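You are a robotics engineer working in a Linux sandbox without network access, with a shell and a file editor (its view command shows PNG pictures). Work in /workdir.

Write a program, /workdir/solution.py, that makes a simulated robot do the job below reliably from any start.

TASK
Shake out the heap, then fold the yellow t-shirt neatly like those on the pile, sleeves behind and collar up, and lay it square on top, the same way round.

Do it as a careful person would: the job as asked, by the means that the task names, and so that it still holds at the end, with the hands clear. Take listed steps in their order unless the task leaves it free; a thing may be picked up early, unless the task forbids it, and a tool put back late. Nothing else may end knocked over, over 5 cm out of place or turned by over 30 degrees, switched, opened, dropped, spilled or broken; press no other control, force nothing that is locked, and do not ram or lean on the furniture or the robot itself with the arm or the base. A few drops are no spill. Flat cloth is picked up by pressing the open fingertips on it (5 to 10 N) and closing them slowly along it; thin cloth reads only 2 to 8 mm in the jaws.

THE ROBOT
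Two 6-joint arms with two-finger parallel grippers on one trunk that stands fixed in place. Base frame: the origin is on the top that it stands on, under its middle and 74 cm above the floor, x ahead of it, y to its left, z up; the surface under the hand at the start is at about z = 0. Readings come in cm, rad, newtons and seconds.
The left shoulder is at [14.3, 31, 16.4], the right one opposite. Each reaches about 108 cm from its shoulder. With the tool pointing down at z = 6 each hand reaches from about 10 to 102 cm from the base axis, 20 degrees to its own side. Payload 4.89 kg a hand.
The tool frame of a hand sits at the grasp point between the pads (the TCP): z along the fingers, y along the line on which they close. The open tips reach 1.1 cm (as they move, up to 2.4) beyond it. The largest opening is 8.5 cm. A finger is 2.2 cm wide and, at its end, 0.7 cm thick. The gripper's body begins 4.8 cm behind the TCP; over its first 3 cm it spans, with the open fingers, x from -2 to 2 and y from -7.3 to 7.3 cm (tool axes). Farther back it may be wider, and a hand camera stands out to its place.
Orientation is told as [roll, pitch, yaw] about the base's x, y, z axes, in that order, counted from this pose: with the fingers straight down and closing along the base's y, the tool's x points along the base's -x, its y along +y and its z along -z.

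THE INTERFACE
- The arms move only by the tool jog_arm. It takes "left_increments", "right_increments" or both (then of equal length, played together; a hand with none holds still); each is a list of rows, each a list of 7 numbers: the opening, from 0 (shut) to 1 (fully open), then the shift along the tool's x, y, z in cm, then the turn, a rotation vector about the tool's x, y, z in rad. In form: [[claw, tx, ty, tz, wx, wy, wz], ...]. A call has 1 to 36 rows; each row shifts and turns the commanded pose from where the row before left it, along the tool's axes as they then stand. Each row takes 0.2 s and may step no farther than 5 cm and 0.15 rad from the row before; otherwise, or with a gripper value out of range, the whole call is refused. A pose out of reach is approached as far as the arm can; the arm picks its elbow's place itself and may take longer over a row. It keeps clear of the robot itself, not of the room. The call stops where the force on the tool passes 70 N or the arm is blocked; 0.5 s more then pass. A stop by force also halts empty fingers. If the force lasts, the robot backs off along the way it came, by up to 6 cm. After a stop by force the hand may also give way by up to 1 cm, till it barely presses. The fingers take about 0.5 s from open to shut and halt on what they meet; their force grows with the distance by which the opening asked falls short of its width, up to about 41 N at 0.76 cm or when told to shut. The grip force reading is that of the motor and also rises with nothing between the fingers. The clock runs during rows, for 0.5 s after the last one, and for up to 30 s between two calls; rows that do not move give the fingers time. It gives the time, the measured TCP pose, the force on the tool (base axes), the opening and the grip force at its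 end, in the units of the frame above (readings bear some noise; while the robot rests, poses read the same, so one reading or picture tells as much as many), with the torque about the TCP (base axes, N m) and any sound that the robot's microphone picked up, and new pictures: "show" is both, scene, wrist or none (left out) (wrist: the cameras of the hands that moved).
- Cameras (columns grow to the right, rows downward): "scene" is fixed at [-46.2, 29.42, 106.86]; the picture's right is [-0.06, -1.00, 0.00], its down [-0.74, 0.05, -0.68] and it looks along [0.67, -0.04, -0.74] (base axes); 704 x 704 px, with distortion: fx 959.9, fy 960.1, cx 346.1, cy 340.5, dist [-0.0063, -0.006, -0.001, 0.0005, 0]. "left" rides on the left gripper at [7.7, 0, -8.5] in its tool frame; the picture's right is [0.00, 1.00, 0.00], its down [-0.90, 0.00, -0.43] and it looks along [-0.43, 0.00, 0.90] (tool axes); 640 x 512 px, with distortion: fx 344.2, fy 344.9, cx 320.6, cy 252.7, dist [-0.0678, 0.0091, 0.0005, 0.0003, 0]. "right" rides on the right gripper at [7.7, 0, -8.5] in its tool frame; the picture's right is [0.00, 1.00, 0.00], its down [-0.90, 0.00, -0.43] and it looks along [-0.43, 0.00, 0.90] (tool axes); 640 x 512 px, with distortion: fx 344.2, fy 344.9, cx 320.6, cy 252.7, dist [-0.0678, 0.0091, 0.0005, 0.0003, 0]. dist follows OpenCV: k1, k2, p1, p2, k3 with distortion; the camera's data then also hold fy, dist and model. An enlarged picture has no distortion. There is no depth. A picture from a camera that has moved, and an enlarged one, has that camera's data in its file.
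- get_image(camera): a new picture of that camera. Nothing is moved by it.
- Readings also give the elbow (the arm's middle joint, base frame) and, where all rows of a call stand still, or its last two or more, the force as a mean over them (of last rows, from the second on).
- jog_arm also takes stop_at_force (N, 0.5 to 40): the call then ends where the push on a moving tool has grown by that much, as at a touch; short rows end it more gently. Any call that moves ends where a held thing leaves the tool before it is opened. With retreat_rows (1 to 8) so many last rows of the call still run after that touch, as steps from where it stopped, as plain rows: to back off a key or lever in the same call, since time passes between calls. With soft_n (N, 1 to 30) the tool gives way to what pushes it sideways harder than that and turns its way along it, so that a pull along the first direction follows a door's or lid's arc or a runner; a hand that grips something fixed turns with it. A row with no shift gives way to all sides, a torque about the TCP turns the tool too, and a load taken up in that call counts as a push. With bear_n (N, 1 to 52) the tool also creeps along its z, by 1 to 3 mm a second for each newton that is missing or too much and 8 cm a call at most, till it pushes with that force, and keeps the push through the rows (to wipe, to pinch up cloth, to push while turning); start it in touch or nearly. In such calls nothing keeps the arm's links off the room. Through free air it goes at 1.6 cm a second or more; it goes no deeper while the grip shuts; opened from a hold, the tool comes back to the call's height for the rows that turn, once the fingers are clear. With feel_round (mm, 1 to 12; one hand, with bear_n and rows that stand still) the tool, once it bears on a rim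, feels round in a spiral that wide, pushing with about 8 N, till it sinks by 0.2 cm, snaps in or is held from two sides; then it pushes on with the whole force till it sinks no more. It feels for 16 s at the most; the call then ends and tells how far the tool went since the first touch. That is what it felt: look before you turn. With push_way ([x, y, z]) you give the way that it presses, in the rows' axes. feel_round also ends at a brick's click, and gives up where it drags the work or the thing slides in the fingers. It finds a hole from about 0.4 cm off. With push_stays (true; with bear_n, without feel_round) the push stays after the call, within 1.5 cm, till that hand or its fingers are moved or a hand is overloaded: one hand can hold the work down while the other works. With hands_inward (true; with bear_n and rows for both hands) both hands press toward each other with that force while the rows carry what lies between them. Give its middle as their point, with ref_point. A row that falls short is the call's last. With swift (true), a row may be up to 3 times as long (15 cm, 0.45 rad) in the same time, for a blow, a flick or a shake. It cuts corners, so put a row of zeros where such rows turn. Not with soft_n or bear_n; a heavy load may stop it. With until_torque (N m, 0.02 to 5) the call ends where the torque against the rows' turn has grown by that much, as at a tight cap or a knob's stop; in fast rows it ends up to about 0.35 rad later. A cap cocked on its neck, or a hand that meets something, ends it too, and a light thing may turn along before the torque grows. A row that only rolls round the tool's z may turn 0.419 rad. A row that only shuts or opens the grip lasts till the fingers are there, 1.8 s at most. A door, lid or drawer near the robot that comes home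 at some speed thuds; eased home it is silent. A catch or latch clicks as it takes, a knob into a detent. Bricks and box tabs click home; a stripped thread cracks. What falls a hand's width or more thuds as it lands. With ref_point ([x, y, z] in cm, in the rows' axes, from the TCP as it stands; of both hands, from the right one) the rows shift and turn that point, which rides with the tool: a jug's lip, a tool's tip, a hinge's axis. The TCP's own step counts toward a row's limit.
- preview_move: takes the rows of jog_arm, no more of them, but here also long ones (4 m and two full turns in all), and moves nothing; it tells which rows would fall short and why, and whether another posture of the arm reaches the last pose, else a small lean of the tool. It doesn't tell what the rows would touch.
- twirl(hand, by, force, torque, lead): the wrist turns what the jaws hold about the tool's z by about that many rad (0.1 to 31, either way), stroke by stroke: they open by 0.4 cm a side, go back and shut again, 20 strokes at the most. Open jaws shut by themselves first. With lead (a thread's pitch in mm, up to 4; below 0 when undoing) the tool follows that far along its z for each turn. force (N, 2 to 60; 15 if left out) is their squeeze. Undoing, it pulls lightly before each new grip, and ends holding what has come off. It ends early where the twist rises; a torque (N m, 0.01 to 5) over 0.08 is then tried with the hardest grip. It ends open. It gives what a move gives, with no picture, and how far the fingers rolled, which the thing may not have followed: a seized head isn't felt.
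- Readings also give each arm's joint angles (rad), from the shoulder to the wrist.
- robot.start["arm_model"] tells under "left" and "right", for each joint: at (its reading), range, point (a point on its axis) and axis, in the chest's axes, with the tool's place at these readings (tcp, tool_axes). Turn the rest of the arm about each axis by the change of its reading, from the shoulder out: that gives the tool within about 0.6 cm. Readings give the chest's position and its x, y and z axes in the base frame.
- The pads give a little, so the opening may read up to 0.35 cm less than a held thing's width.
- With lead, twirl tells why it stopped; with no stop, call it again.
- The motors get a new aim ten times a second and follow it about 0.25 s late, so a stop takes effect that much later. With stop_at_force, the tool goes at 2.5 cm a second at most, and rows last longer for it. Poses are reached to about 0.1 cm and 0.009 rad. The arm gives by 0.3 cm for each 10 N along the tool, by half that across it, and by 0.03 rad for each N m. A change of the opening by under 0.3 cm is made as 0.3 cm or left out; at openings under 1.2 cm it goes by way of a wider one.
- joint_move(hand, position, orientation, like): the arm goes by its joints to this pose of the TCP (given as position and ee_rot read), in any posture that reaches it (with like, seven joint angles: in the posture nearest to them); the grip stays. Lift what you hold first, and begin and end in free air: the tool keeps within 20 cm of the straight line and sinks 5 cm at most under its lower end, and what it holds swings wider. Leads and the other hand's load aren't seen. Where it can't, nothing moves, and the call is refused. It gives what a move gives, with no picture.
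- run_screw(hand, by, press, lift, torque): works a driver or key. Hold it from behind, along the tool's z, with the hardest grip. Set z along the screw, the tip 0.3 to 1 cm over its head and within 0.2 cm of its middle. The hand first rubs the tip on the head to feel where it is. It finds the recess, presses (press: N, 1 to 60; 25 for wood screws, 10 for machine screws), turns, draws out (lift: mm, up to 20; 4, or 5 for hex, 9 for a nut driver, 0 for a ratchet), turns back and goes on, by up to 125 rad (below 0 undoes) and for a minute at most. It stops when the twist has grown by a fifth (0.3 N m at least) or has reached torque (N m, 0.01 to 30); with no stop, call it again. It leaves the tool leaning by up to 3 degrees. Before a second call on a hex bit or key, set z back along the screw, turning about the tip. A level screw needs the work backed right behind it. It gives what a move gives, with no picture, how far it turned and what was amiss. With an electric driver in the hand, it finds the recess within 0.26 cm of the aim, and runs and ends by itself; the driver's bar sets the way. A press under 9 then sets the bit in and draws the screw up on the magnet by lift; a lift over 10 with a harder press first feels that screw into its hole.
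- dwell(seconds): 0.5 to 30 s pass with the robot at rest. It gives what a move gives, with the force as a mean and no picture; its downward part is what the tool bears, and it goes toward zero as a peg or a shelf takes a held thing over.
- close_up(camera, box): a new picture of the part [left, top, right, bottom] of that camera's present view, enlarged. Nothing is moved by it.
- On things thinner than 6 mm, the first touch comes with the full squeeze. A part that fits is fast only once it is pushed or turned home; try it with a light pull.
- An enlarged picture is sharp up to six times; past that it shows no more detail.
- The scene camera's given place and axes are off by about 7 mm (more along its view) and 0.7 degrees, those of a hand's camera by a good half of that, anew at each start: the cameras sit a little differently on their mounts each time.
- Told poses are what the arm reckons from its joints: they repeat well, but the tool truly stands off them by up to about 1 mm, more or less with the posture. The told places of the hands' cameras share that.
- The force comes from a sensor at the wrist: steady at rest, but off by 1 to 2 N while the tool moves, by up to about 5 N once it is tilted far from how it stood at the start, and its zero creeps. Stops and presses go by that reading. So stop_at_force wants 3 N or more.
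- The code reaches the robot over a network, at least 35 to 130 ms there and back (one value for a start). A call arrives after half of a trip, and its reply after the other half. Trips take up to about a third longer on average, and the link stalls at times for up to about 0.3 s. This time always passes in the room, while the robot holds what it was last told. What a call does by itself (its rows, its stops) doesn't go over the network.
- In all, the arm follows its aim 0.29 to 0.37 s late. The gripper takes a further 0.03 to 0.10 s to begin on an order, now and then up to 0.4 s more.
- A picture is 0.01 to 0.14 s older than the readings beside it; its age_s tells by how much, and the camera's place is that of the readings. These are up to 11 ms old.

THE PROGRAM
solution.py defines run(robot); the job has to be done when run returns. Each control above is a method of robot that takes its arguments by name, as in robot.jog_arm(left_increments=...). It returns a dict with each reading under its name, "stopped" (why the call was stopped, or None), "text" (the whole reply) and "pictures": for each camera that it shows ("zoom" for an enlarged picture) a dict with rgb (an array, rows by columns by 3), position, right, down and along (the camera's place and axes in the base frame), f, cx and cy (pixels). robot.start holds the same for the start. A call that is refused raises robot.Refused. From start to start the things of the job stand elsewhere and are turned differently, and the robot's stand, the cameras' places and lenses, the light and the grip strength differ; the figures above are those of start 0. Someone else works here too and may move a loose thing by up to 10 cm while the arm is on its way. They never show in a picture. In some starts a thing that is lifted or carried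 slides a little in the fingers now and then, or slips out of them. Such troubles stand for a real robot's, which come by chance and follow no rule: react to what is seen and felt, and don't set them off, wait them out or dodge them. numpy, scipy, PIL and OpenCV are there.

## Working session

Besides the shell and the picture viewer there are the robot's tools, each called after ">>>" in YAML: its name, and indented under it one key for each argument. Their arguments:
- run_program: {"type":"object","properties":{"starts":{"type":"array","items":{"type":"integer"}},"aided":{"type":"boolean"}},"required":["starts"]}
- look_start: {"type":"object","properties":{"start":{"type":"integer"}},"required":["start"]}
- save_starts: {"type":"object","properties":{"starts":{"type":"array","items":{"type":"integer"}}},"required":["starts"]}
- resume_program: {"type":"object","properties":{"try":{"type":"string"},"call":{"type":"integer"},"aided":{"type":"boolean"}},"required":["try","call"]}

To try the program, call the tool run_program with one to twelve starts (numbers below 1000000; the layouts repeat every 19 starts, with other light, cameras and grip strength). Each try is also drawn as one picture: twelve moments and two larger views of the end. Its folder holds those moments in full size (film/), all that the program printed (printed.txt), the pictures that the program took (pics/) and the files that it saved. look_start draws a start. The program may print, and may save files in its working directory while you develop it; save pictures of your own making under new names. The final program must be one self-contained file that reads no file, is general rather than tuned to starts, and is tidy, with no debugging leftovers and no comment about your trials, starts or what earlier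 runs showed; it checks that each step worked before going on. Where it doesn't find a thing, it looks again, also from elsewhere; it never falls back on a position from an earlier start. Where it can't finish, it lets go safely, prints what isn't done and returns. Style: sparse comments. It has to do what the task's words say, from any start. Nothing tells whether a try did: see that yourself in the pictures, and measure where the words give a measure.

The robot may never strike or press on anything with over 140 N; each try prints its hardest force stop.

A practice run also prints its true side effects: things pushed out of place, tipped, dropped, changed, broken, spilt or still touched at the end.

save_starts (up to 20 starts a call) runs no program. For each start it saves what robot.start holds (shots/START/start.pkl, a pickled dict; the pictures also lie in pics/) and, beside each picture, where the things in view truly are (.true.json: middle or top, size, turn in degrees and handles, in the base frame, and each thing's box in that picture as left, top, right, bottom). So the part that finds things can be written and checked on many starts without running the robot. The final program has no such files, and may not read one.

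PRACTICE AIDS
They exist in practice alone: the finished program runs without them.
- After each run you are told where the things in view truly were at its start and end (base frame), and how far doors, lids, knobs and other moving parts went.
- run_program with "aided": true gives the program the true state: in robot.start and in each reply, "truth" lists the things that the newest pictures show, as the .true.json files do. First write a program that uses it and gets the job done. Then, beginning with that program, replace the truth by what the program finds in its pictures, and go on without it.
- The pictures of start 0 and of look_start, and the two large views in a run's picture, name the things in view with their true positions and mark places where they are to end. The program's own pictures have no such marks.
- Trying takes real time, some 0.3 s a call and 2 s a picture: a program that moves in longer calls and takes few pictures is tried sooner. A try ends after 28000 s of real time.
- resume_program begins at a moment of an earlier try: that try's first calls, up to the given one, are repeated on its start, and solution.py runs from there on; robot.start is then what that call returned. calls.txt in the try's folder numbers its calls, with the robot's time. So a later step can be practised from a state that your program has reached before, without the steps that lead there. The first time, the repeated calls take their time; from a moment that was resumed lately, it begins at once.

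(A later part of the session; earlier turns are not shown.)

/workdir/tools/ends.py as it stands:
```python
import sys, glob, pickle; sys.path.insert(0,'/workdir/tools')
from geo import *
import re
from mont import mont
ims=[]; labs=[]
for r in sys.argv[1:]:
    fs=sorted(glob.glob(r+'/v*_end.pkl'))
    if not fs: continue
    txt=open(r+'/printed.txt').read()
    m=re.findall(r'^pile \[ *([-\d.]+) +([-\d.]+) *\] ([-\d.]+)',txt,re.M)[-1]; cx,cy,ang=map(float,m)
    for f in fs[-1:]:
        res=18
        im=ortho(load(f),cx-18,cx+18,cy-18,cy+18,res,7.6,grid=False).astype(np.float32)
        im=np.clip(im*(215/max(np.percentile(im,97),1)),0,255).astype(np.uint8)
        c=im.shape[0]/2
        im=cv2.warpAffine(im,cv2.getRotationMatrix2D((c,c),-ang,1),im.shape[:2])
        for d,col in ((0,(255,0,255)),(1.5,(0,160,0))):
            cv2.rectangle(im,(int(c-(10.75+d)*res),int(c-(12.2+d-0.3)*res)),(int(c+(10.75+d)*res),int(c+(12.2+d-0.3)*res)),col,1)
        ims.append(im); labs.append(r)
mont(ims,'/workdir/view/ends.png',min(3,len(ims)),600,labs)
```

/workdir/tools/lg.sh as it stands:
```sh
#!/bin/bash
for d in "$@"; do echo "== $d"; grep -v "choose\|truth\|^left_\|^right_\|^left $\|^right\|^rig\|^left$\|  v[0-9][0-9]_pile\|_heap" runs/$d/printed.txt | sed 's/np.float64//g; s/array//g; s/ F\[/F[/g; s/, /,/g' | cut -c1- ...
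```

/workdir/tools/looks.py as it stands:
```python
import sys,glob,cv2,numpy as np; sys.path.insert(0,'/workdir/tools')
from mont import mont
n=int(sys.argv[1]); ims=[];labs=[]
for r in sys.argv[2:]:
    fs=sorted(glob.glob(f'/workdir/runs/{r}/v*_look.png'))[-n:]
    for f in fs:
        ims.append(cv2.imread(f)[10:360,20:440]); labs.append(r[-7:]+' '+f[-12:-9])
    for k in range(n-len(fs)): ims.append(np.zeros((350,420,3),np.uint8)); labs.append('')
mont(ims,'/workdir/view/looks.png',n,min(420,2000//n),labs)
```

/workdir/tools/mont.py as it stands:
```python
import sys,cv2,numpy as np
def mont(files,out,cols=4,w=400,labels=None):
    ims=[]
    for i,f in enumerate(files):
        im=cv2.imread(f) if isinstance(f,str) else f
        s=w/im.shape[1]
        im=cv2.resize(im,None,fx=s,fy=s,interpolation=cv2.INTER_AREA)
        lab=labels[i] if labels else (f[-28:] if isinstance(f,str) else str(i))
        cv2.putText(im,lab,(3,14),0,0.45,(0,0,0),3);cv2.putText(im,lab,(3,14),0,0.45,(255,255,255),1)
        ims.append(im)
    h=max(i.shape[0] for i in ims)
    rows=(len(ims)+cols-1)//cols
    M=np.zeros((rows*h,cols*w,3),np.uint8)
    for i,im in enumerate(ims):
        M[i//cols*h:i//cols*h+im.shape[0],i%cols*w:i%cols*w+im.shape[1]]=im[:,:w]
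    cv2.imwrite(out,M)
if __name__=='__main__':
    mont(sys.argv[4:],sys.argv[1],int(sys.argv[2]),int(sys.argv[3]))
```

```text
truly, at the start (base frame, cm): yellow t-shirt middle [29.4, 35.9, 3.5], its own corners (two of the hem, then the upper outer ends) [[21.8, 33.0, 0.2], [28.1, 37.8, 0.1], [34.9, 27.5, 0.1], [20.9, 40.1, 0.3]], the middle of its top edge [40.0, 34.8, 0.2], 17% lying open; folded blue t-shirt middle [28.7, -20.3, 5.2], turned -113.0 degrees; folded red t-shirt middle [28.6, -21.0, 3.1], turned -112.0 degrees; folded grey t-shirt middle [29.3, -20.5, 1.0], turned -115.0 degrees
truly, at the end (base frame, cm): yellow t-shirt middle [26.9, -20.3, 7.6], its own corners (two of the hem, then the upper outer ends) [[40.0, -21.6, 6.4], [36.0, -28.5, 6.7], [25.0, -27.2, 7.9], [33.6, -18.0, 7.2]], the middle of its top edge [37.6, -26.1, 7.5], 26% lying open; folded blue t-shirt middle [28.6, -20.3, 5.2], turned -113.0 degrees; folded red t-shirt middle [28.6, -21.0, 3.1], turned -112.0 degrees; folded grey t-shirt middle [29.3, -20.5, 1.0], turned -115.0 degrees
4, 3.0] F[1.0, -1.9, 3.9] w0.28
  v16_look area 1246
    side -1 edge [-0.4 -0.2  2.6  1.5  0.5 -0.2 -0.1  0.   0.   0.1  0.1 -0.  -0.1] bulge 3.0 hem 48.7 [10.5 18.8] -3.4
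    choose: room 3.4 cost 0.3
[4601|378] pinched l[23.4, 9.6, 3.0] F[0.0, 0.1, 4.5] w0.28 r[37.9, -21.8, 38.1] F[0.5, 0.0, 0.0] w4.28
[4617|379] carried l[23.4, 16.6, 5.7] F[0.4, -0.3, 0.3] w0.24 r[37.9, -21.8, 38.1] F[0.3, 0.2, -0.3] w4.28
  v17_look area 1189
    side -1 edge [-2.3 -2.1 -2.1 -2.  -2.  -1.4 -0.9 -0.6 -0.3 -0.2 -0.1  0.1  0.2] bulge -0.8 hem 48.5 [10.5 18.8] -3.4
    choose: room 1.2 cost 3.0
    line 10.2 sleeve [21.9 21.8 21.5 21. ]
    left [25.9 38.2] [ 0. 15. -7.] [36. 12.  2.]
    right [56.2 31.4] [  0. -21.  13.] [ 38. -28.  -4.]
[4681|391] pinched l[25.9, 36.2, 2.8] F[1.0, -2.5, 9.1] w0.36 r[55.7, 29.2, 2.8] F[0.3, -1.1, 8.5] w0.32
[4731|395] carried l[24.0, 18.3, 4.8] F[-0.5, 0.1, 0.0] w0.36 r[53.5, 17.3, 3.6] F[0.2, -1.8, -1.4] w0.32
  v18_look area 765
    side 1 edge [-0.7 -0.7 -0.8 -0.8 -0.7 -0.5 -0.5 -0.5 -0.5 -0.6 -0.8 -1.1 -0.7] bulge -0.0 hem 48.2 [10.7 18.5] -3.2
    choose: room 2.8 cost 1.6
    left [55.5 22.9] [-24. -25.   8.]
    right [54.7  8.5] [ 23. -18. -11.]
    choose: room 3.4 cost 2.2
    land [array([-12.,  29.,  -9.]), array([ 10., -15.,  -6.])]
[4797|407] pinched l[55.3, 22.1, 2.7] F[-0.9, 3.0, 8.4] w0.36 r[54.7, 9.4, 2.7] F[0.3, -3.1, 6.8] w0.36
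[4834|411] carried l[23.2, 25.5, 6.2] F[1.3, -2.2, 1.0] w0.36 r[20.7, 12.4, 6.6] F[0.3, -1.5, 0.1] w0.32
  v19_look area 378
    packet a [ 0.4 22.7] b [-8.2  9.5] nose [np.float64(22.5), np.float64(22.4)] hem 46.2 station 44.5
    choose: room 8.8 cost 0.0
  v20_pile area 436
pile [ 28.2 -20.9] -22.9 [23.6 21.2  5.8]
    choose: room 4.9 cost 0.0
    wedge [array([-33., -10., -87.]), array([ 33., -10.,  80.])]
[4940|427] pinched l[32.4, 25.3, 2.9] F[0.1, -3.9, 10.4] w0.88 r[31.6, 10.5, 2.7] F[0.1, 0.7, 7.2] w0.92
    hang edges [ 8.9 -4.9] middle 2.0
    hang edges [ 8.4 -5.8] middle 1.3
    slant -0.55 hands' middle 0.3
    choose: room 2.3 cost 0.6
    place [array([ -17.,   -7., -112.]), array([ 0.,  0., 67.])]
  shoulder gaps [0.7, 1.0, 1.5, 2.6, 4.2, 6.0, 7.1, 7.1, 7.6, 6.4]
[5105|441] carried l[25.4, -11.2, 11.3] F[0.9, -1.8, 0.9] w0.72 r[17.9, -24.0, 11.5] F[0.8, -0.3, 1.4] w0.84
    choose: room 6.0 cost 0.0
  v25_end area 428
  eye off [-0.  0.] room 6.1
    edges off (rear, right / front, left) [[-1.0, 0.7], [-0.3, -1.5]] fill 0.93 print 45
The yellow shirt lies folded on the pile.

start 99: the program ran to its end; ended at 209 s after 93 calls; force stops 0; side effects: none; picture: runs/038_start99/film.png
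truly, at the start (base frame, cm): yellow t-shirt middle [31.5, 29.6, 3.5], its own corners (two of the hem, then the upper outer ends) [[23.4, 29.2, 0.2], [30.8, 31.8, 0.1], [34.1, 19.9, 0.1], [24.7, 36.3, 0.3]], the middle of its top edge [41.2, 25.3, 0.2], 18% lying open
truly, at the end (base frame, cm): yellow t-shirt middle [25.3, -22.3, 7.6], its own corners (two of the hem, then the upper outer ends) [[35.7, -17.4, 6.9], [36.1, -22.7, 7.3], [28.2, -30.1, 7.7], [22.5, -18.3, 7.1]], the middle of its top edge [37.4, -19.4, 6.1], 26% lying open; folded blue t-shirt middle [25.8, -21.8, 5.2], turned -78.0 degrees; folded red t-shirt middle [26.5, -21.9, 3.1], turned -77.0 degrees; folded grey t-shirt middle [26.9, -21.1, 1.0], turned -80.0 degrees
.7, 2.9] F[0.4, 0.1, 1.8] w0.31
  v07_look area 1113
    side -1 edge [-0.6 -0.7 -0.6 -0.5 -0.6 -0.5 -0.5 -0.6 -0.6 -0.4 -0.5 -0.7 -0.8] bulge 0.0 hem 47.4 [11.3 18.6] -1.6
    choose: room 1.2 cost 2.5
    line 9.4 sleeve [16.9 17.5 17.7 17.9]
    left [25.3 34.7] [ 0. 15. -5.] [36. 12.  4.]
    right [55.4 32.5] [  0. -15.  15.] [ 36. -24.   3.]
[1569|127] pinched l[25.4, 32.6, 2.9] F[-0.7, 2.1, 9.2] w0.39 r[55.1, 30.6, 2.7] F[0.0, 3.2, 9.5] w0.31
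[1608|130] carried l[24.8, 21.2, 4.7] F[-0.4, 0.3, 0.8] w0.36 r[53.6, 18.4, 3.7] F[-1.1, -0.3, -1.2] w0.31
  v08_look area 754
    side 1 edge [-0.7 -0.7  1.  -0.9 -1.  -0.9 -0.8 -0.9 -0.9 -0.9 -1.1 -1.3 -1.3] bulge 1.9 hem 47.3 [11.4 18.6] -1.8
    choose: room 3.1 cost 1.1
[1737|146] pinched l[24.9, 24.6, 3.2] F[0.0, 1.0, 4.6] w0.16 r[38.2, -22.0, 38.0] F[-0.5, 0.0, -0.2] w4.21
[1767|148] carried l[24.3, 17.9, 5.6] F[-0.1, 0.0, 0.5] w0.16 r[38.2, -22.0, 38.0] F[-0.9, 0.2, -0.5] w4.21
  v09_look area 749
    side 1 edge [-0.7 -0.7 -0.8 -0.9 -1.  -0.9 -0.8 -0.8 -0.9 -0.9 -1.1 -1.3 -1.3] bulge 0.2 hem 47.2 [11.4 18.6] -1.8
    choose: room 2.0 cost 1.3
    left [55.5 23. ] [-23. -18.   6.]
    right [55.1 10.8] [ 23. -18. -10.]
    choose: room 2.2 cost 1.9
    land [array([-10.,  15.,  -5.]), array([ 19., -14.,  -7.])]
[1874|159] pinched l[55.4, 22.3, 2.8] F[-1.4, 0.5, 10.0] w0.44 r[55.2, 11.8, 2.7] F[0.2, -0.5, 8.7] w0.31
[1943|163] carried l[23.1, 23.4, 6.4] F[0.0, 0.0, 0.8] w0.44 r[21.5, 12.0, 6.4] F[-0.2, 1.2, -0.2] w0.31
  v10_look area 375
    packet a [ 0.6 23. ] b [-8.9  8.5] nose [np.float64(22.2), np.float64(23.0)] hem 45.9 station 44.2
    choose: room 9.2 cost 0.0
  v11_pile area 436
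pile [ 25.6 -22.1] 11.8 [23.6 21.1  6. ]
    choose: room 5.0 cost 0.0
    wedge [array([-33., -10., -85.]), array([ 33., -10.,  82.])]
[2228|187] pinched l[32.8, 25.2, 2.9] F[-2.4, 1.9, 9.3] w0.81 r[32.9, 10.4, 2.8] F[-3.5, -0.8, 9.9] w0.68
    hang edges [ 7.8 -9.4] middle -0.8
    hang edges [ 8.8 -8.8] middle 0.0
    slant 0.5 hands' middle -0.1
    choose: room 2.5 cost 1.2
    place [array([-12., -13., -77.]), array([ 18.,   3., 102.])]
  shoulder gaps [3.6, 3.7, 3.9, 4.1, 4.3, 4.6, 4.5, 4.5, 4.3, 4.6]
[2509|201] carried l[16.6, -16.3, 11.6] F[0.2, 0.8, 0.4] w0.73 r[21.0, -30.4, 11.4] F[-0.7, -0.6, 1.0] w0.6
    choose: room 6.6 cost 0.0
  v16_end area 430
  eye off [-0.  -0.1] room 6.6
    edges off (rear, right / front, left) [[0.1, 0.6], [0.5, -0.9]] fill 0.91 print 44
The yellow shirt lies folded on the pile.
```

```bash
cd /workdir; python tools/ends.py runs/038_start{88,89,90,91,92,93}; cp view/ends.png view/ends_a.png; python tools/ends.py runs/038_start{94,95,96,97,98,99}; cp view/ends.png view/ends_b.png; grep -H "Trying\|stopped: \|fell short" runs/038_*/printed.txt | grep -v "as much as was asked" | cut -c1-220
```

```text
runs/038_start93/printed.txt:Trying again: no clear way for the arms
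runs/038_start93/printed.txt:Trying again: a side did not fold over neatly
runs/038_start93/printed.txt:Trying again: the fingers did not catch the cloth
runs/038_start98/printed.txt:stopped: stopped in row 4 (right hand): the held thing left the tool; the commanded pose is now the measured one
runs/038_start98/printed.txt:Trying again: the shirt slipped out of a hand
```

View /workdir/view/ends_a.png

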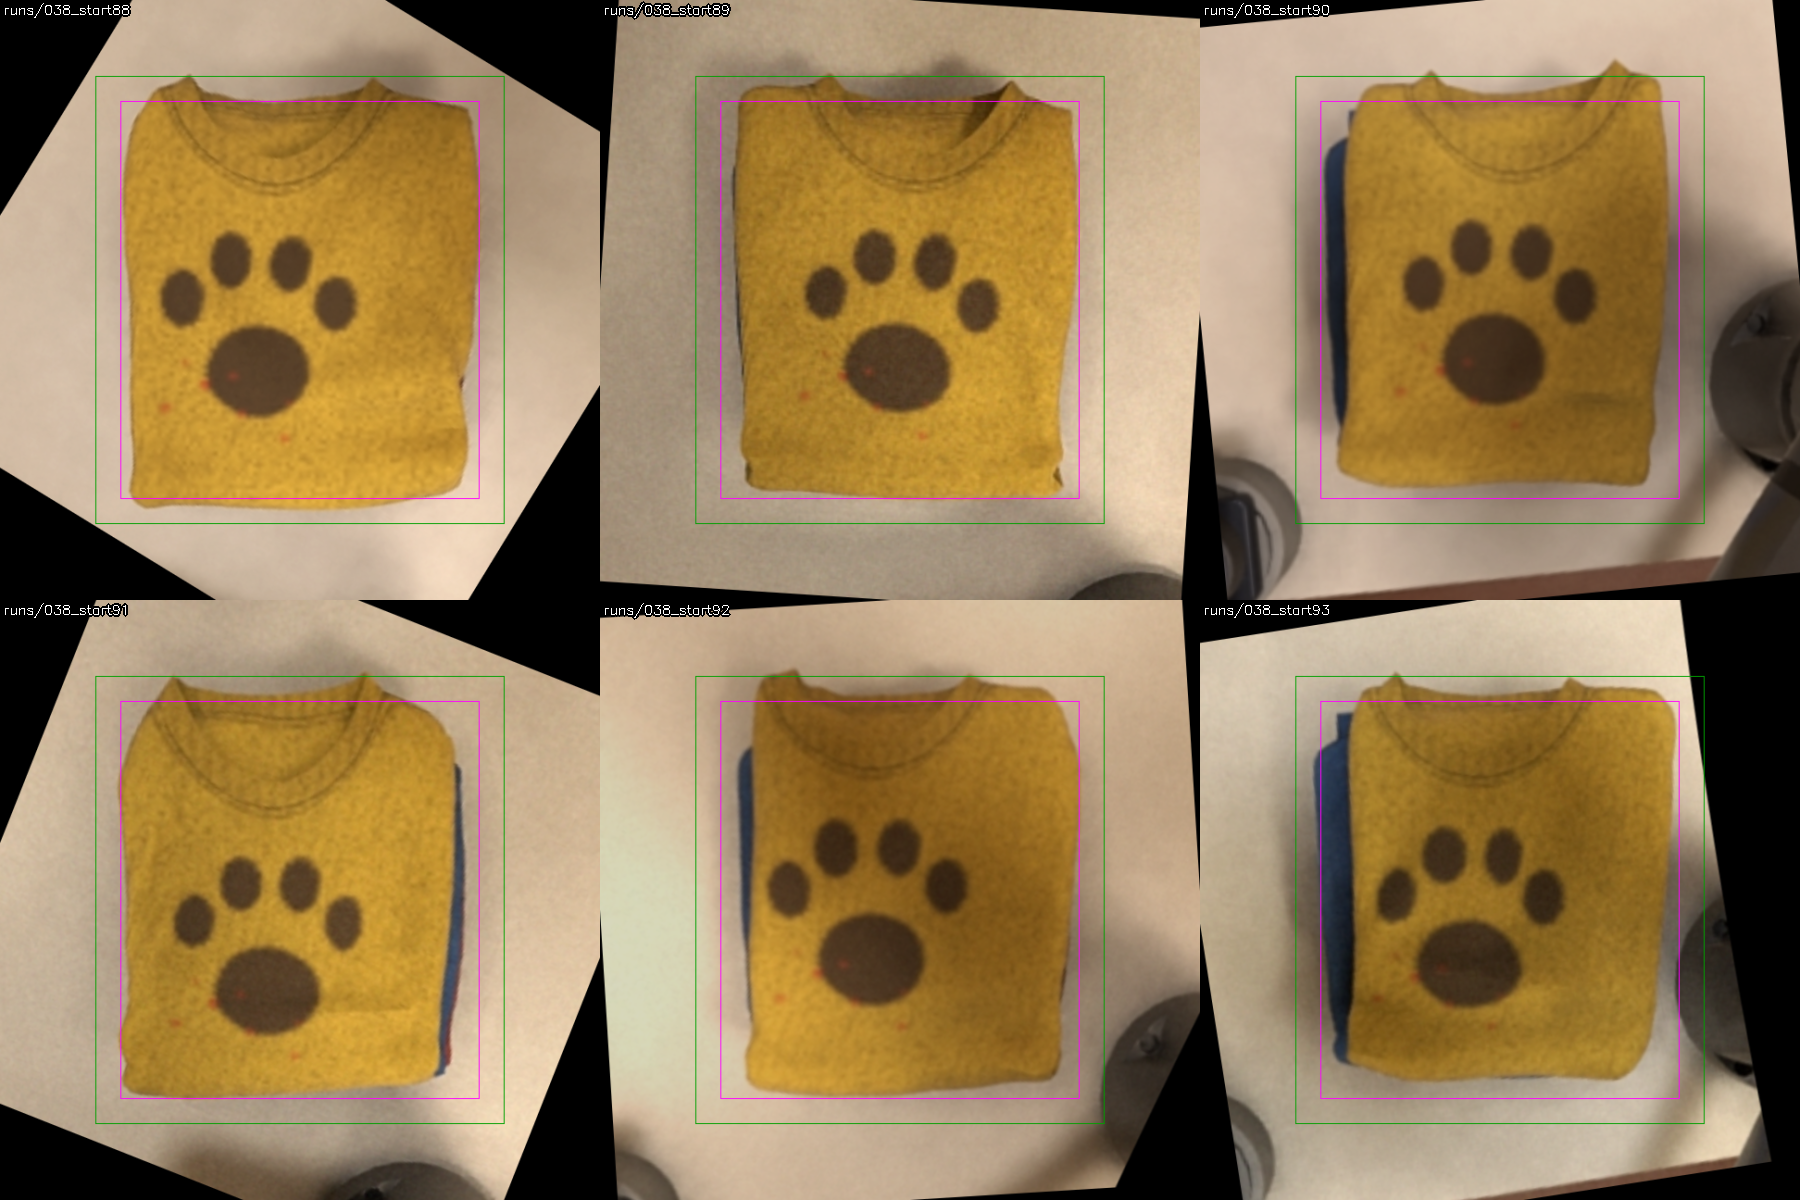

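View /workdir/view/ends_b.png

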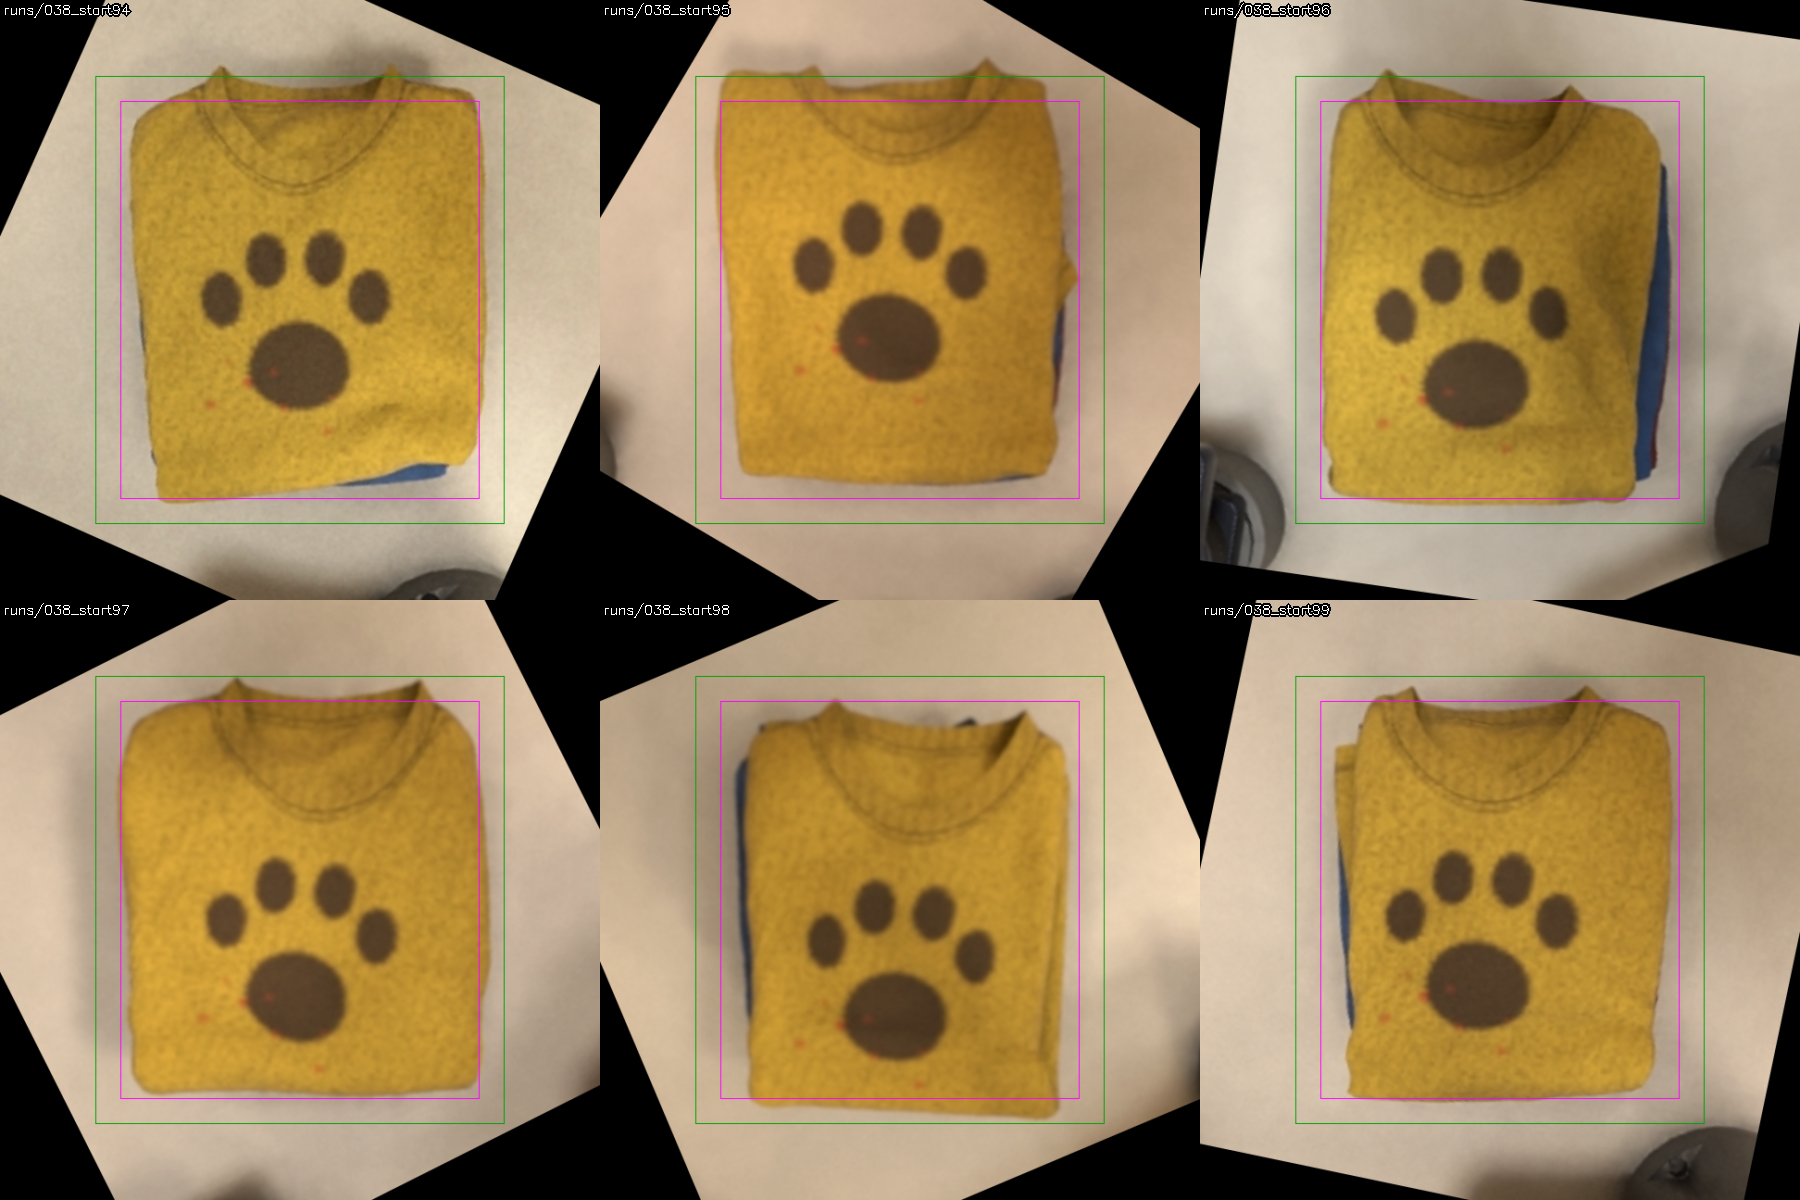

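```bash
cd /workdir; W=190 tools/lg.sh 038_start93 | head -130
```

```text
== 038_start93
walls [64.2 54.8]
pile [ 15.6 -22.2] -9.4 [23.6 21.3  6.5]
[77|13] top l[31.4,22.9,9.5]F[0.8,0.0,0.5] w0.52 r[38.0,-22.0,38.1]F[0.0,0.6,-0.1] w4.28
[285|24] laid l[50.9,-16.2,3.7]F[0.6,2.4,4.3] w0.52 r[38.0,-22.0,38.1]F[0.0,0.8,-0.3] w4.28
  v03_line area 468
[415|36] pinched l[45.6,9.8,2.6]F[-0.3,-1.6,8.5] w0.36 r[38.0,-22.0,38.1]F[0.1,0.8,-0.2] w4.28
    length 26.6
[590|45] laid l[46.9,37.1,3.5]F[-0.5,-0.5,0.3] w0.36 r[38.0,-22.0,38.1]F[-0.1,0.9,-0.2] w4.28
  v04_line area 727
[750|55] pinched l[46.9,37.1,3.5]F[-0.6,-0.9,0.2] w0.36 r[45.8,-10.1,2.6]F[-0.1,0.4,7.5] w0.36
    length 47.3
[868|63] taut l[44.0,33.8,50.0]F[0.4,-3.7,-1.1] w0.36 r[44.0,-21.0,50.0]F[-0.2,4.2,-1.0] w0.36
[950|69] across l[53.7,37.2,3.5]F[-0.6,-2.3,0.5] w0.36 r[53.6,-16.7,3.6]F[-1.4,1.5,2.1] w0.32
  v05_look area 926
    neck fits [0.38,0.69,0.27]
[1050|83] pinched l[48.7,28.4,2.8]F[0.0,-1.5,6.8] w0.24 r[32.9,7.9,2.6]F[0.6,0.6,7.2] w0.28
[1161|93] carried l[19.2,31.4,3.5]F[1.1,0.6,-1.5] w0.24 r[19.1,5.4,3.4]F[1.2,2.3,0.4] w0.28
  v06_look area 1542
    neck fits [0.58,1.02,0.93]
    yoke 0.43
    flat? widths [33.  32.5 32.6 32.8 32.6] middles [ 0.  -0.1 -0.1  0.1  0.1] collar 0.49 hem [45.8 48.4] sleeves -18.6 19.4 [11.  18.5] -4.9
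[1216|104] pinched l[55.5,28.1,2.8]F[0.3,2.6,8.9] w0.32 r[55.8,1.2,2.7]F[0.6,-2.8,8.4] w0.28
[1323|113] carried l[57.5,32.5,3.7]F[-0.3,0.7,1.3] w0.32 r[57.3,4.3,3.5]F[-1.4,-1.4,0.6] w0.28
  tight -2.1 (-2.1,'left','joint/reach',0)
Trying again: no clear way for the arms
[1323|113] trouble l[57.5,32.5,3.7]F[-0.3,0.7,1.3] w0.32 r[57.3,4.3,3.5]F[-1.4,-1.4,0.6] w0.28
  v07_look area 1538
    neck fits [0.74,0.84,0.8]
    yoke 0.7
    flat? widths [35.4 34.5 33.8 33.2 32.4] middles [-0.1 -0.2  0.   0.1 -0.1] collar 0.49 hem [44.9 47.3] sleeves -21.1 18.9 [14.6 21.8] -5.2
    line 10.2 sleeve [20.7 21.1 20.4 20.1]
    left [24.5  0.7] [ 0.  0. -1.] [ 0.  0. -1.]
    right [55.9  2.9] [  0. -21.  19.] [-33.  -6.  27.]
[1466|133] pinched l[24.6,2.7,2.8]F[-0.1,-1.5,8.0] w0.28 r[55.5,4.9,2.8]F[-2.1,-1.6,8.7] w0.28
[1499|136] carried l[24.8,18.3,4.4]F[-0.2,0.4,-0.5] w0.28 r[55.3,15.7,3.2]F[-1.5,-1.4,1.1] w0.28
  v08_look area 1162
    side -1 edge [-0.4 -0.3 -0.2 -0.3 -0.2  0.2  0.1  0.5  0.5  0.5  0.6  0.6  0.3] bulge -0.2 hem 47.4 [14.6 21.8] -5.2
    line 10.0 sleeve [18.3 18.7 18.7 18.6]
    left [29.4 38. ] [ 0. 15. -9.] [36. 12.  0.]
    right [56.4 33.3] [  0. -21.  31.] [ 35. -40.  13.]
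[1590|150] pinched l[29.5,35.9,2.9]F[1.2,0.5,8.0] w0.36 r[55.9,31.2,2.8]F[0.6,2.1,9.3] w0.36
[1628|152] carried l[27.6,23.4,4.7]F[-1.5,2.0,0.2] w0.36 r[53.6,19.6,3.5]F[-1.6,-0.1,0.2] w0.36
  v09_look area 751
    side 1 edge [-1.4 -0.8 -1.4 -1.3 -1.2 -1.  -1.1 -1.4 -2.7 -3.4 -3.5 -3.7 -3.6] bulge 0.7 hem 47.3 [14.7 21.6] -5.0
Trying again: a side did not fold over neatly
[1657|156] trouble l[42.1,17.4,50.0]F[0.1,1.0,-1.0] w8.48 r[37.8,-21.9,38.2]F[0.1,0.3,-0.1] w4.24
  v10_look area 768
    neck fits [0.76,0.95,0.88]
[1764|171] pinched l[17.1,16.2,2.9]F[-0.7,-0.5,8.3] w0.6 r[38.0,-21.9,37.9]F[-0.2,0.6,-0.1] w4.24
[1909|182] laid l[46.9,37.2,3.6]F[0.6,-0.2,-0.3] w0.41 r[38.0,-21.9,37.9]F[0.3,0.6,0.0] w4.24
  v11_line area 498
[2150|196] pinched l[46.9,37.2,3.6]F[0.0,-0.5,-0.5] w0.41 r[57.1,-5.4,2.9]F[-0.9,-0.1,7.7] w0.69
    length 44.2
[2281|208] laid l[32.2,32.3,58.0]F[0.1,0.4,-1.1] w4.24 r[52.3,-24.1,3.5]F[-0.2,1.2,0.8] w0.41
  v12_line area 596
[2421|221] pinched l[38.8,19.4,2.7]F[2.1,0.1,7.0] w0.36 r[52.2,-24.0,3.6]F[-0.1,0.5,0.7] w0.41
    length 45.6
[2501|232] laid l[46.8,37.1,3.6]F[0.8,0.5,-1.0] w0.36 r[38.0,-21.8,37.9]F[0.4,0.7,-0.1] w4.24
  v13_line area 644
[2565|241] pinched l[46.8,37.1,3.6]F[-0.4,-0.3,-0.4] w0.36 r[49.6,-13.5,2.6]F[-0.2,0.7,7.4] w0.36
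    length 50.7
[2607|247] taut l[44.0,33.8,49.9]F[0.5,-1.6,-1.8] w0.36 r[44.0,-21.0,49.9]F[-0.3,1.5,-0.4] w0.36
[2654|254] across l[53.6,36.9,3.5]F[-0.3,-1.5,-0.2] w0.36 r[53.5,-16.7,3.5]F[-1.4,0.3,-0.1] w0.36
  v14_look area 1116
    neck fits [0.28,0.69,0.27]
[2703|266] pinched l[29.0,-2.3,2.6]F[0.9,2.4,8.5] w0.36 r[38.1,-21.8,38.0]F[0.0,0.5,-0.2] w4.24
[2793|277] laid l[46.7,37.0,3.4]F[0.5,-0.4,-0.6] w0.36 r[38.1,-21.8,38.0]F[0.5,0.9,0.0] w4.24
  v15_line area 656
[2867|287] pinched l[46.7,36.9,3.5]F[0.6,-0.8,0.1] w0.36 r[58.1,-13.0,2.7]F[-1.2,-1.2,9.2] w0.36
    length 51.8
[2938|293] taut l[43.9,34.0,49.9]F[0.8,-1.5,-1.5] w0.36 r[44.1,-20.9,50.0]F[0.3,2.5,-0.4] w0.32
[2991|299] across l[53.6,37.0,3.5]F[0.0,-1.2,-0.7] w0.36 r[53.5,-17.0,3.5]F[-1.3,0.6,1.0] w0.32
  v16_look area 1114
    neck fits [0.4,0.69,0.26]
[3086|317] pinched l[46.0,30.0,2.6]F[0.1,-1.3,7.5] w0.32 r[27.3,11.5,2.6]F[0.6,-0.2,7.0] w0.28
[3164|326] carried l[19.2,31.4,3.6]F[0.6,-0.2,-1.6] w0.32 r[19.4,5.5,3.4]F[0.6,2.2,0.4] w0.28
  v17_look area 1553
    neck fits [0.23,0.98,0.94]
    flat? widths [34.2 33.8 33.7 33.8 34. ] middles [ 0.   0.   0.1 -0.  -0.1] collar 0.28 hem [46.7 47.9] sleeves -20.8 18.0 [10.7 18.7] 0.1
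    line 10.2 sleeve [18.8 20.7 20.4 18.9]
    left [24. -1.] [-0. 15.  4.] [-18.  14.  -0.]
    right [55.1  2.7] [  0. -27.  44.] [-26.  -2.  51.]
[3295|344] pinched l[24.2,0.9,2.8]F[-0.6,-1.9,9.2] w0.28 r[54.7,4.3,2.8]F[-2.4,-1.0,7.7] w0.24
[3327|347] carried l[23.3,16.7,4.2]F[1.2,-0.4,-1.7] w0.24 r[53.2,17.4,3.3]F[-1.2,-1.1,0.9] w0.24
  v18_look area 1223
    side -1 edge [ 2.8  2.5  2.3  2.2  1.9  1.8  1.5  1.1  0.8  0.3  0.  -0.3 -0.7] bulge 1.6 hem 48.0 [10.7 18.7] 0.1
[3376|358] pinched l[17.1,9.0,3.3]F[-1.2,0.4,0.9] w0.0 r[38.1,-22.0,38.0]F[0.6,0.8,-0.6] w4.24
[3423|364] pinched l[17.1,9.8,3.3]F[-1.6,1.3,-0.3] w0.0 r[38.1,-22.0,38.0]F[0.2,0.6,-0.4] w4.24
[3471|371] pinched l[17.0,10.4,3.2]F[-1.0,0.6,-0.4] w0.0 r[38.1,-22.1,38.0]F[0.4,0.8,-0.2] w4.24
Trying again: the fingers did not catch the cloth
[3481|373] trouble l[17.1,9.8,5.1]F[-1.5,0.8,-0.9] w4.24 r[38.1,-22.1,38.0]F[0.5,0.8,-0.2] w4.24
  v19_look area 1257
    neck fits [0.3,0.99,0.93]
    flat? widths [28.  27.3 26.5 25.7 25.1] middles [ 0.4  0.2  0.  -0.2 -0.3] collar 0.90 hem [34.7 48.8] sleeves -14.1 16.1 [11.  18.2] 8.3
[3593|385] pinched l[14.1,12.9,2.8]F[2.7,-1.1,9.6] w0.36 r[37.9,-22.0,38.0]F[0.1,0.8,-0.2] w4.24
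[3816|396] laid l[46.9,37.1,3.6]F[0.3,-0.9,-0.4] w0.36 r[38.0,-22.0,38.0]F[0.2,0.5,-0.2] w4.24
  v20_line area 484
[4039|405] pinched l[46.9,37.1,3.6]F[-0.2,-1.0,-0.8] w0.36 r[56.5,-3.2,2.9]F[-1.2,-1.9,9.4] w0.41
    length 41.9
[4283|419] laid l[32.1,31.7,57.9]F[0.9,-0.9,-0.8] w4.24 r[51.9,-24.1,3.6]F[-0.2,1.2,1.0] w0.36
  v21_line area 625
[4511|432] pinched l[34.4,17.4,2.8]F[1.8,-0.2,8.1] w0.69 r[51.9,-24.1,3.6]F[0.0,0.8,0.8] w0.36
    length 45.1
[4617|442] laid l[47.2,36.8,3.5]F[-0.4,-1.2,1.6] w0.64 r[38.1,-22.0,38.0]F[0.4,0.6,-0.4] w4.24
  v22_line area 643
[4716|451] pinched l[47.1,36.8,3.4]F[-0.4,-1.0,1.2] w0.6 r[46.2,-10.9,2.6]F[0.4,0.5,7.3] w0.41
    length 47.7
stopped: stopped in row 6 (right hand): the force on the tool changed by as much as was asked; the commanded pose now lies on the row's line,as far along as t
[4786|459] taut l[44.0,33.6,49.9]F[0.0,-3.7,-1.6] w0.6 r[44.1,-18.0,50.0]F[0.2,3.5,-0.7] w0.41
[4848|464] across l[53.7,37.2,3.5]F[-1.5,-2.6,1.2] w0.6 r[53.6,-13.8,3.6]F[-1.5,1.5,1.5] w0.41
  v23_look area 800
    neck fits [1.17,0.81,0.67]
[4919|477] pinched l[46.4,33.2,2.6]F[1.7,-1.3,6.6] w0.36 r[38.1,-22.2,37.9]F[0.1,0.7,-0.1] w4.2
[5019|488] laid l[47.3,37.0,3.4]F[0.0,0.0,0.2] w0.36 r[38.1,-22.2,37.9]F[0.6,0.7,0.1] w4.2
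  v24_line area 667
[5092|496] pinched l[47.3,37.0,3.4]F[0.1,-0.3,-0.6] w0.36 r[47.3,-13.7,2.6]F[-1.8,0.0,8.3] w0.41
    length 50.7
[5143|502] taut l[44.0,33.9,49.9]F[0.7,-1.8,-1.8] w0.36 r[43.9,-21.0,50.1]F[0.0,1.7,-0.9] w0.41
[5192|508] across l[53.6,37.0,3.5]F[-0.1,-1.8,-0.6] w0.36 r[53.7,-17.0,3.5]F[-0.6,0.7,0.4] w0.41
  v25_look area 1078
    neck fits [0.32,0.69,0.24]
[5245|521] pinched l[31.0,-2.9,2.6]F[-0.1,-0.3,7.9] w0.41 r[38.1,-21.8,38.0]F[0.2,0.5,-0.1] w4.33
[5335|532] laid l[46.8,36.8,3.4]F[0.0,-0.7,-0.3] w0.41 r[38.1,-21.8,38.0]F[0.2,0.7,-0.1] w4.33
  v26_line area 695
[5420|541] pinched l[46.8,36.8,3.4]F[-0.3,-0.2,0.4] w0.41 r[50.6,-14.0,2.7]F[0.0,1.3,7.3] w0.32
    length 50.9
[5509|546] taut l[44.1,34.0,49.9]F[0.1,-1.3,-1.5] w0.41 r[44.0,-21.0,50.0]F[-0.4,1.4,-0.7] w0.32
[5604|552] across l[53.6,36.9,3.4]F[-0.5,-1.2,-0.1] w0.41 r[53.7,-17.0,3.5]F[-1.7,0.2,-0.1] w0.28
  v27_look area 1108
```

```bash
cd /workdir; W=170 tools/lg.sh 038_start98 | head -60; python tools/looks.py 9 038_start93; python - <<'E'
import sys,glob,cv2; sys.path.insert(0,'/workdir/tools')
from mont import mont
fs=sorted(glob.glob('/workdir/runs/038_start93/v*_l*.png'))[:24]+sorted(glob.glob('/workdir/runs/038_start98/v*_l*.png'))[:12]
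mont([cv2.imread(f)[0:400,0:560] for f in fs],'/workdir/view/looks.png',7,280,[f[-15:-4] for f in fs])
E
```

```text
== 038_start98
walls [63.8 66.7]
pile [ 28.2 -20.9] -22.9 [23.6 21.2  5.8]
[78|15] top l[29.1,35.4,9.4]F[-0.6,0.2,0.1] w0.52 r[38.2,-21.9,38.0]F[-0.4,0.9,0.6] w4.28
[301|25] laid l[50.8,-16.1,3.6]F[-0.8,2.2,6.5] w0.48 r[38.2,-21.9,38.0]F[0.1,0.2,0.1] w4.28
  v03_line area 480
[467|38] pinched l[41.8,9.6,2.6]F[1.4,-1.2,7.7] w0.36 r[38.1,-22.0,38.0]F[0.1,0.4,0.2] w4.28
    length 27.3
[640|48] laid l[47.3,36.9,3.4]F[-0.2,-1.0,0.6] w0.36 r[38.1,-22.0,38.0]F[-0.1,0.6,-0.1] w4.28
  v04_line area 741
[886|62] pinched l[47.3,36.8,3.4]F[-0.4,-0.5,0.0] w0.36 r[39.1,-9.6,2.9]F[0.2,1.1,8.4] w0.72
    length 47.6
stopped: stopped in row 8 (right hand): the force on the tool changed by as much as was asked; the commanded pose now lies on the row's line,as far along as t
[982|69] taut l[44.0,33.7,49.9]F[0.5,-3.2,-0.3] w0.36 r[44.0,-20.8,49.9]F[0.0,3.8,-0.6] w0.68
stopped: stopped in row 4 (right hand): the held thing left the tool; the commanded pose is now the measured one
Trying again: the shirt slipped out of a hand
[1008|70] trouble l[44.0,33.8,42.6]F[-0.6,0.2,-0.1] w0.36 r[44.1,-20.9,42.7]F[-0.3,-0.5,0.1] w0.0
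[1148|81] laid l[47.1,37.3,3.5]F[0.1,-0.8,0.0] w0.36 r[38.0,-22.0,38.0]F[0.0,0.4,0.4] w4.24
  v05_line area 564
[1368|94] pinched l[47.1,37.2,3.6]F[-0.4,-0.8,0.2] w0.36 r[47.8,-9.0,2.7]F[-0.5,0.2,7.8] w0.6
    length 46.4
[1509|103] taut l[44.0,33.8,49.9]F[-0.4,-2.4,-0.9] w0.36 r[44.0,-20.9,49.9]F[0.2,2.7,-0.1] w0.32
[1598|109] across l[53.2,37.0,3.5]F[-0.4,-0.1,-0.1] w0.36 r[53.2,-16.7,3.6]F[-1.1,0.2,3.3] w0.32
  v06_look area 793
    neck fits [0.32,0.7,0.3]
    flat? widths [  11.5    3.2 -198.  -198.  -198. ] middles [-19.4 -23.4   0.    0.    0. ] collar 0.26 hem None sleeves -27.0 24.3 [38.7 19.1] -21.5
[1826|126] pinched l[48.5,30.1,2.6]F[1.2,-1.8,7.3] w0.24 r[38.2,4.9,2.8]F[2.0,0.7,6.9] w0.28
[1970|135] carried l[19.2,31.5,3.5]F[1.3,-2.9,1.3] w0.24 r[19.2,5.5,3.4]F[0.0,1.0,-0.8] w0.24
  v07_look area 1061
    neck fits [1.26,0.35,0.55]
    flat? widths [32.5 29.7 22.7 14.5  6.6] middles [-0.7 -2.  -0.   2.4  4.2] collar 1.10 hem [30.2 43.2] sleeves -17.2 25.6 [24.1 36.4] -73.5
[2064|147] pinched l[49.4,30.4,2.6]F[0.3,1.0,7.5] w0.32 r[40.8,0.1,2.6]F[0.2,-1.8,7.1] w0.32
[2196|156] carried l[57.0,32.9,3.4]F[-0.8,2.5,0.0] w0.32 r[57.0,4.2,3.5]F[-0.5,-2.5,2.1] w0.28
  v08_look area 1555
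    neck fits [0.32,0.38,0.31]
[2292|173] pinched l[12.4,22.5,2.8]F[2.0,-3.7,8.5] w0.32 r[38.2,-22.1,37.9]F[0.9,0.4,0.7] w4.28
[2420|186] laid l[46.9,37.1,3.5]F[0.2,-1.0,0.2] w0.28 r[38.2,-22.1,37.9]F[-0.5,0.0,0.9] w4.28
  v09_line area 662
[2533|198] pinched l[46.9,37.1,3.5]F[0.3,-0.8,0.2] w0.28 r[37.4,-8.5,2.5]F[0.9,-0.3,8.2] w0.4
    length 46.6
stopped: stopped in row 6 (right hand): the force on the tool changed by as much as was asked; the commanded pose now lies on the row's line,as far along as t
[2582|204] taut l[44.1,33.8,49.9]F[0.5,-3.1,-0.4] w0.32 r[44.2,-16.9,49.8]F[-0.2,3.2,-0.5] w0.4
[2636|209] across l[53.3,37.0,3.6]F[-0.3,-0.7,0.3] w0.28 r[53.3,-12.8,3.6]F[0.3,0.9,1.4] w0.4
  v10_look area 1340
    neck fits [1.44,0.86,1.01]
[2693|221] pinched l[48.3,32.8,2.6]F[0.2,0.9,8.3] w0.36 r[37.9,-21.9,38.0]F[0.2,0.7,0.0] w4.32
[2789|231] laid l[46.8,37.0,3.5]F[-0.2,-0.9,0.3] w0.36 r[38.0,-21.9,38.0]F[0.3,0.4,0.2] w4.32
  v11_line area 630
[2906|244] pinched l[46.8,37.0,3.5]F[0.4,-0.3,0.5] w0.36 r[40.6,-1.5,2.7]F[0.0,1.6,7.8] w0.8
    length 39.1
[3047|255] laid l[31.9,32.0,57.9]F[0.3,0.7,-0.2] w4.24 r[52.0,-24.0,3.6]F[0.6,0.3,2.3] w0.44
  v12_line area 549
[3227|274] pinched l[37.8,15.3,2.6]F[-0.5,-1.2,7.9] w0.56 r[52.0,-24.1,3.6]F[-0.1,0.2,1.9] w0.44
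    length 41.9
[3331|285] laid l[47.1,37.1,3.4]F[0.4,-0.3,0.2] w0.4 r[38.2,-21.8,38.0]F[0.2,0.2,-0.3] w4.24
  v13_line area 692
[3467|298] pinched l[47.0,37.1,3.5]F[0.1,-0.5,0.2] w0.4 r[45.7,-10.9,2.7]F[1.3,-0.2,7.5] w0.76
    length 48.1
stopped: stopped in row 7 (right hand): the force on the tool changed by as much as was asked; the commanded pose now lies on the row's line,as far along as t
[3546|306] taut l[44.0,33.8,49.9]F[0.1,-2.2,-1.1] w0.4 r[44.1,-19.3,49.9]F[0.5,2.3,-0.1] w0.64
```

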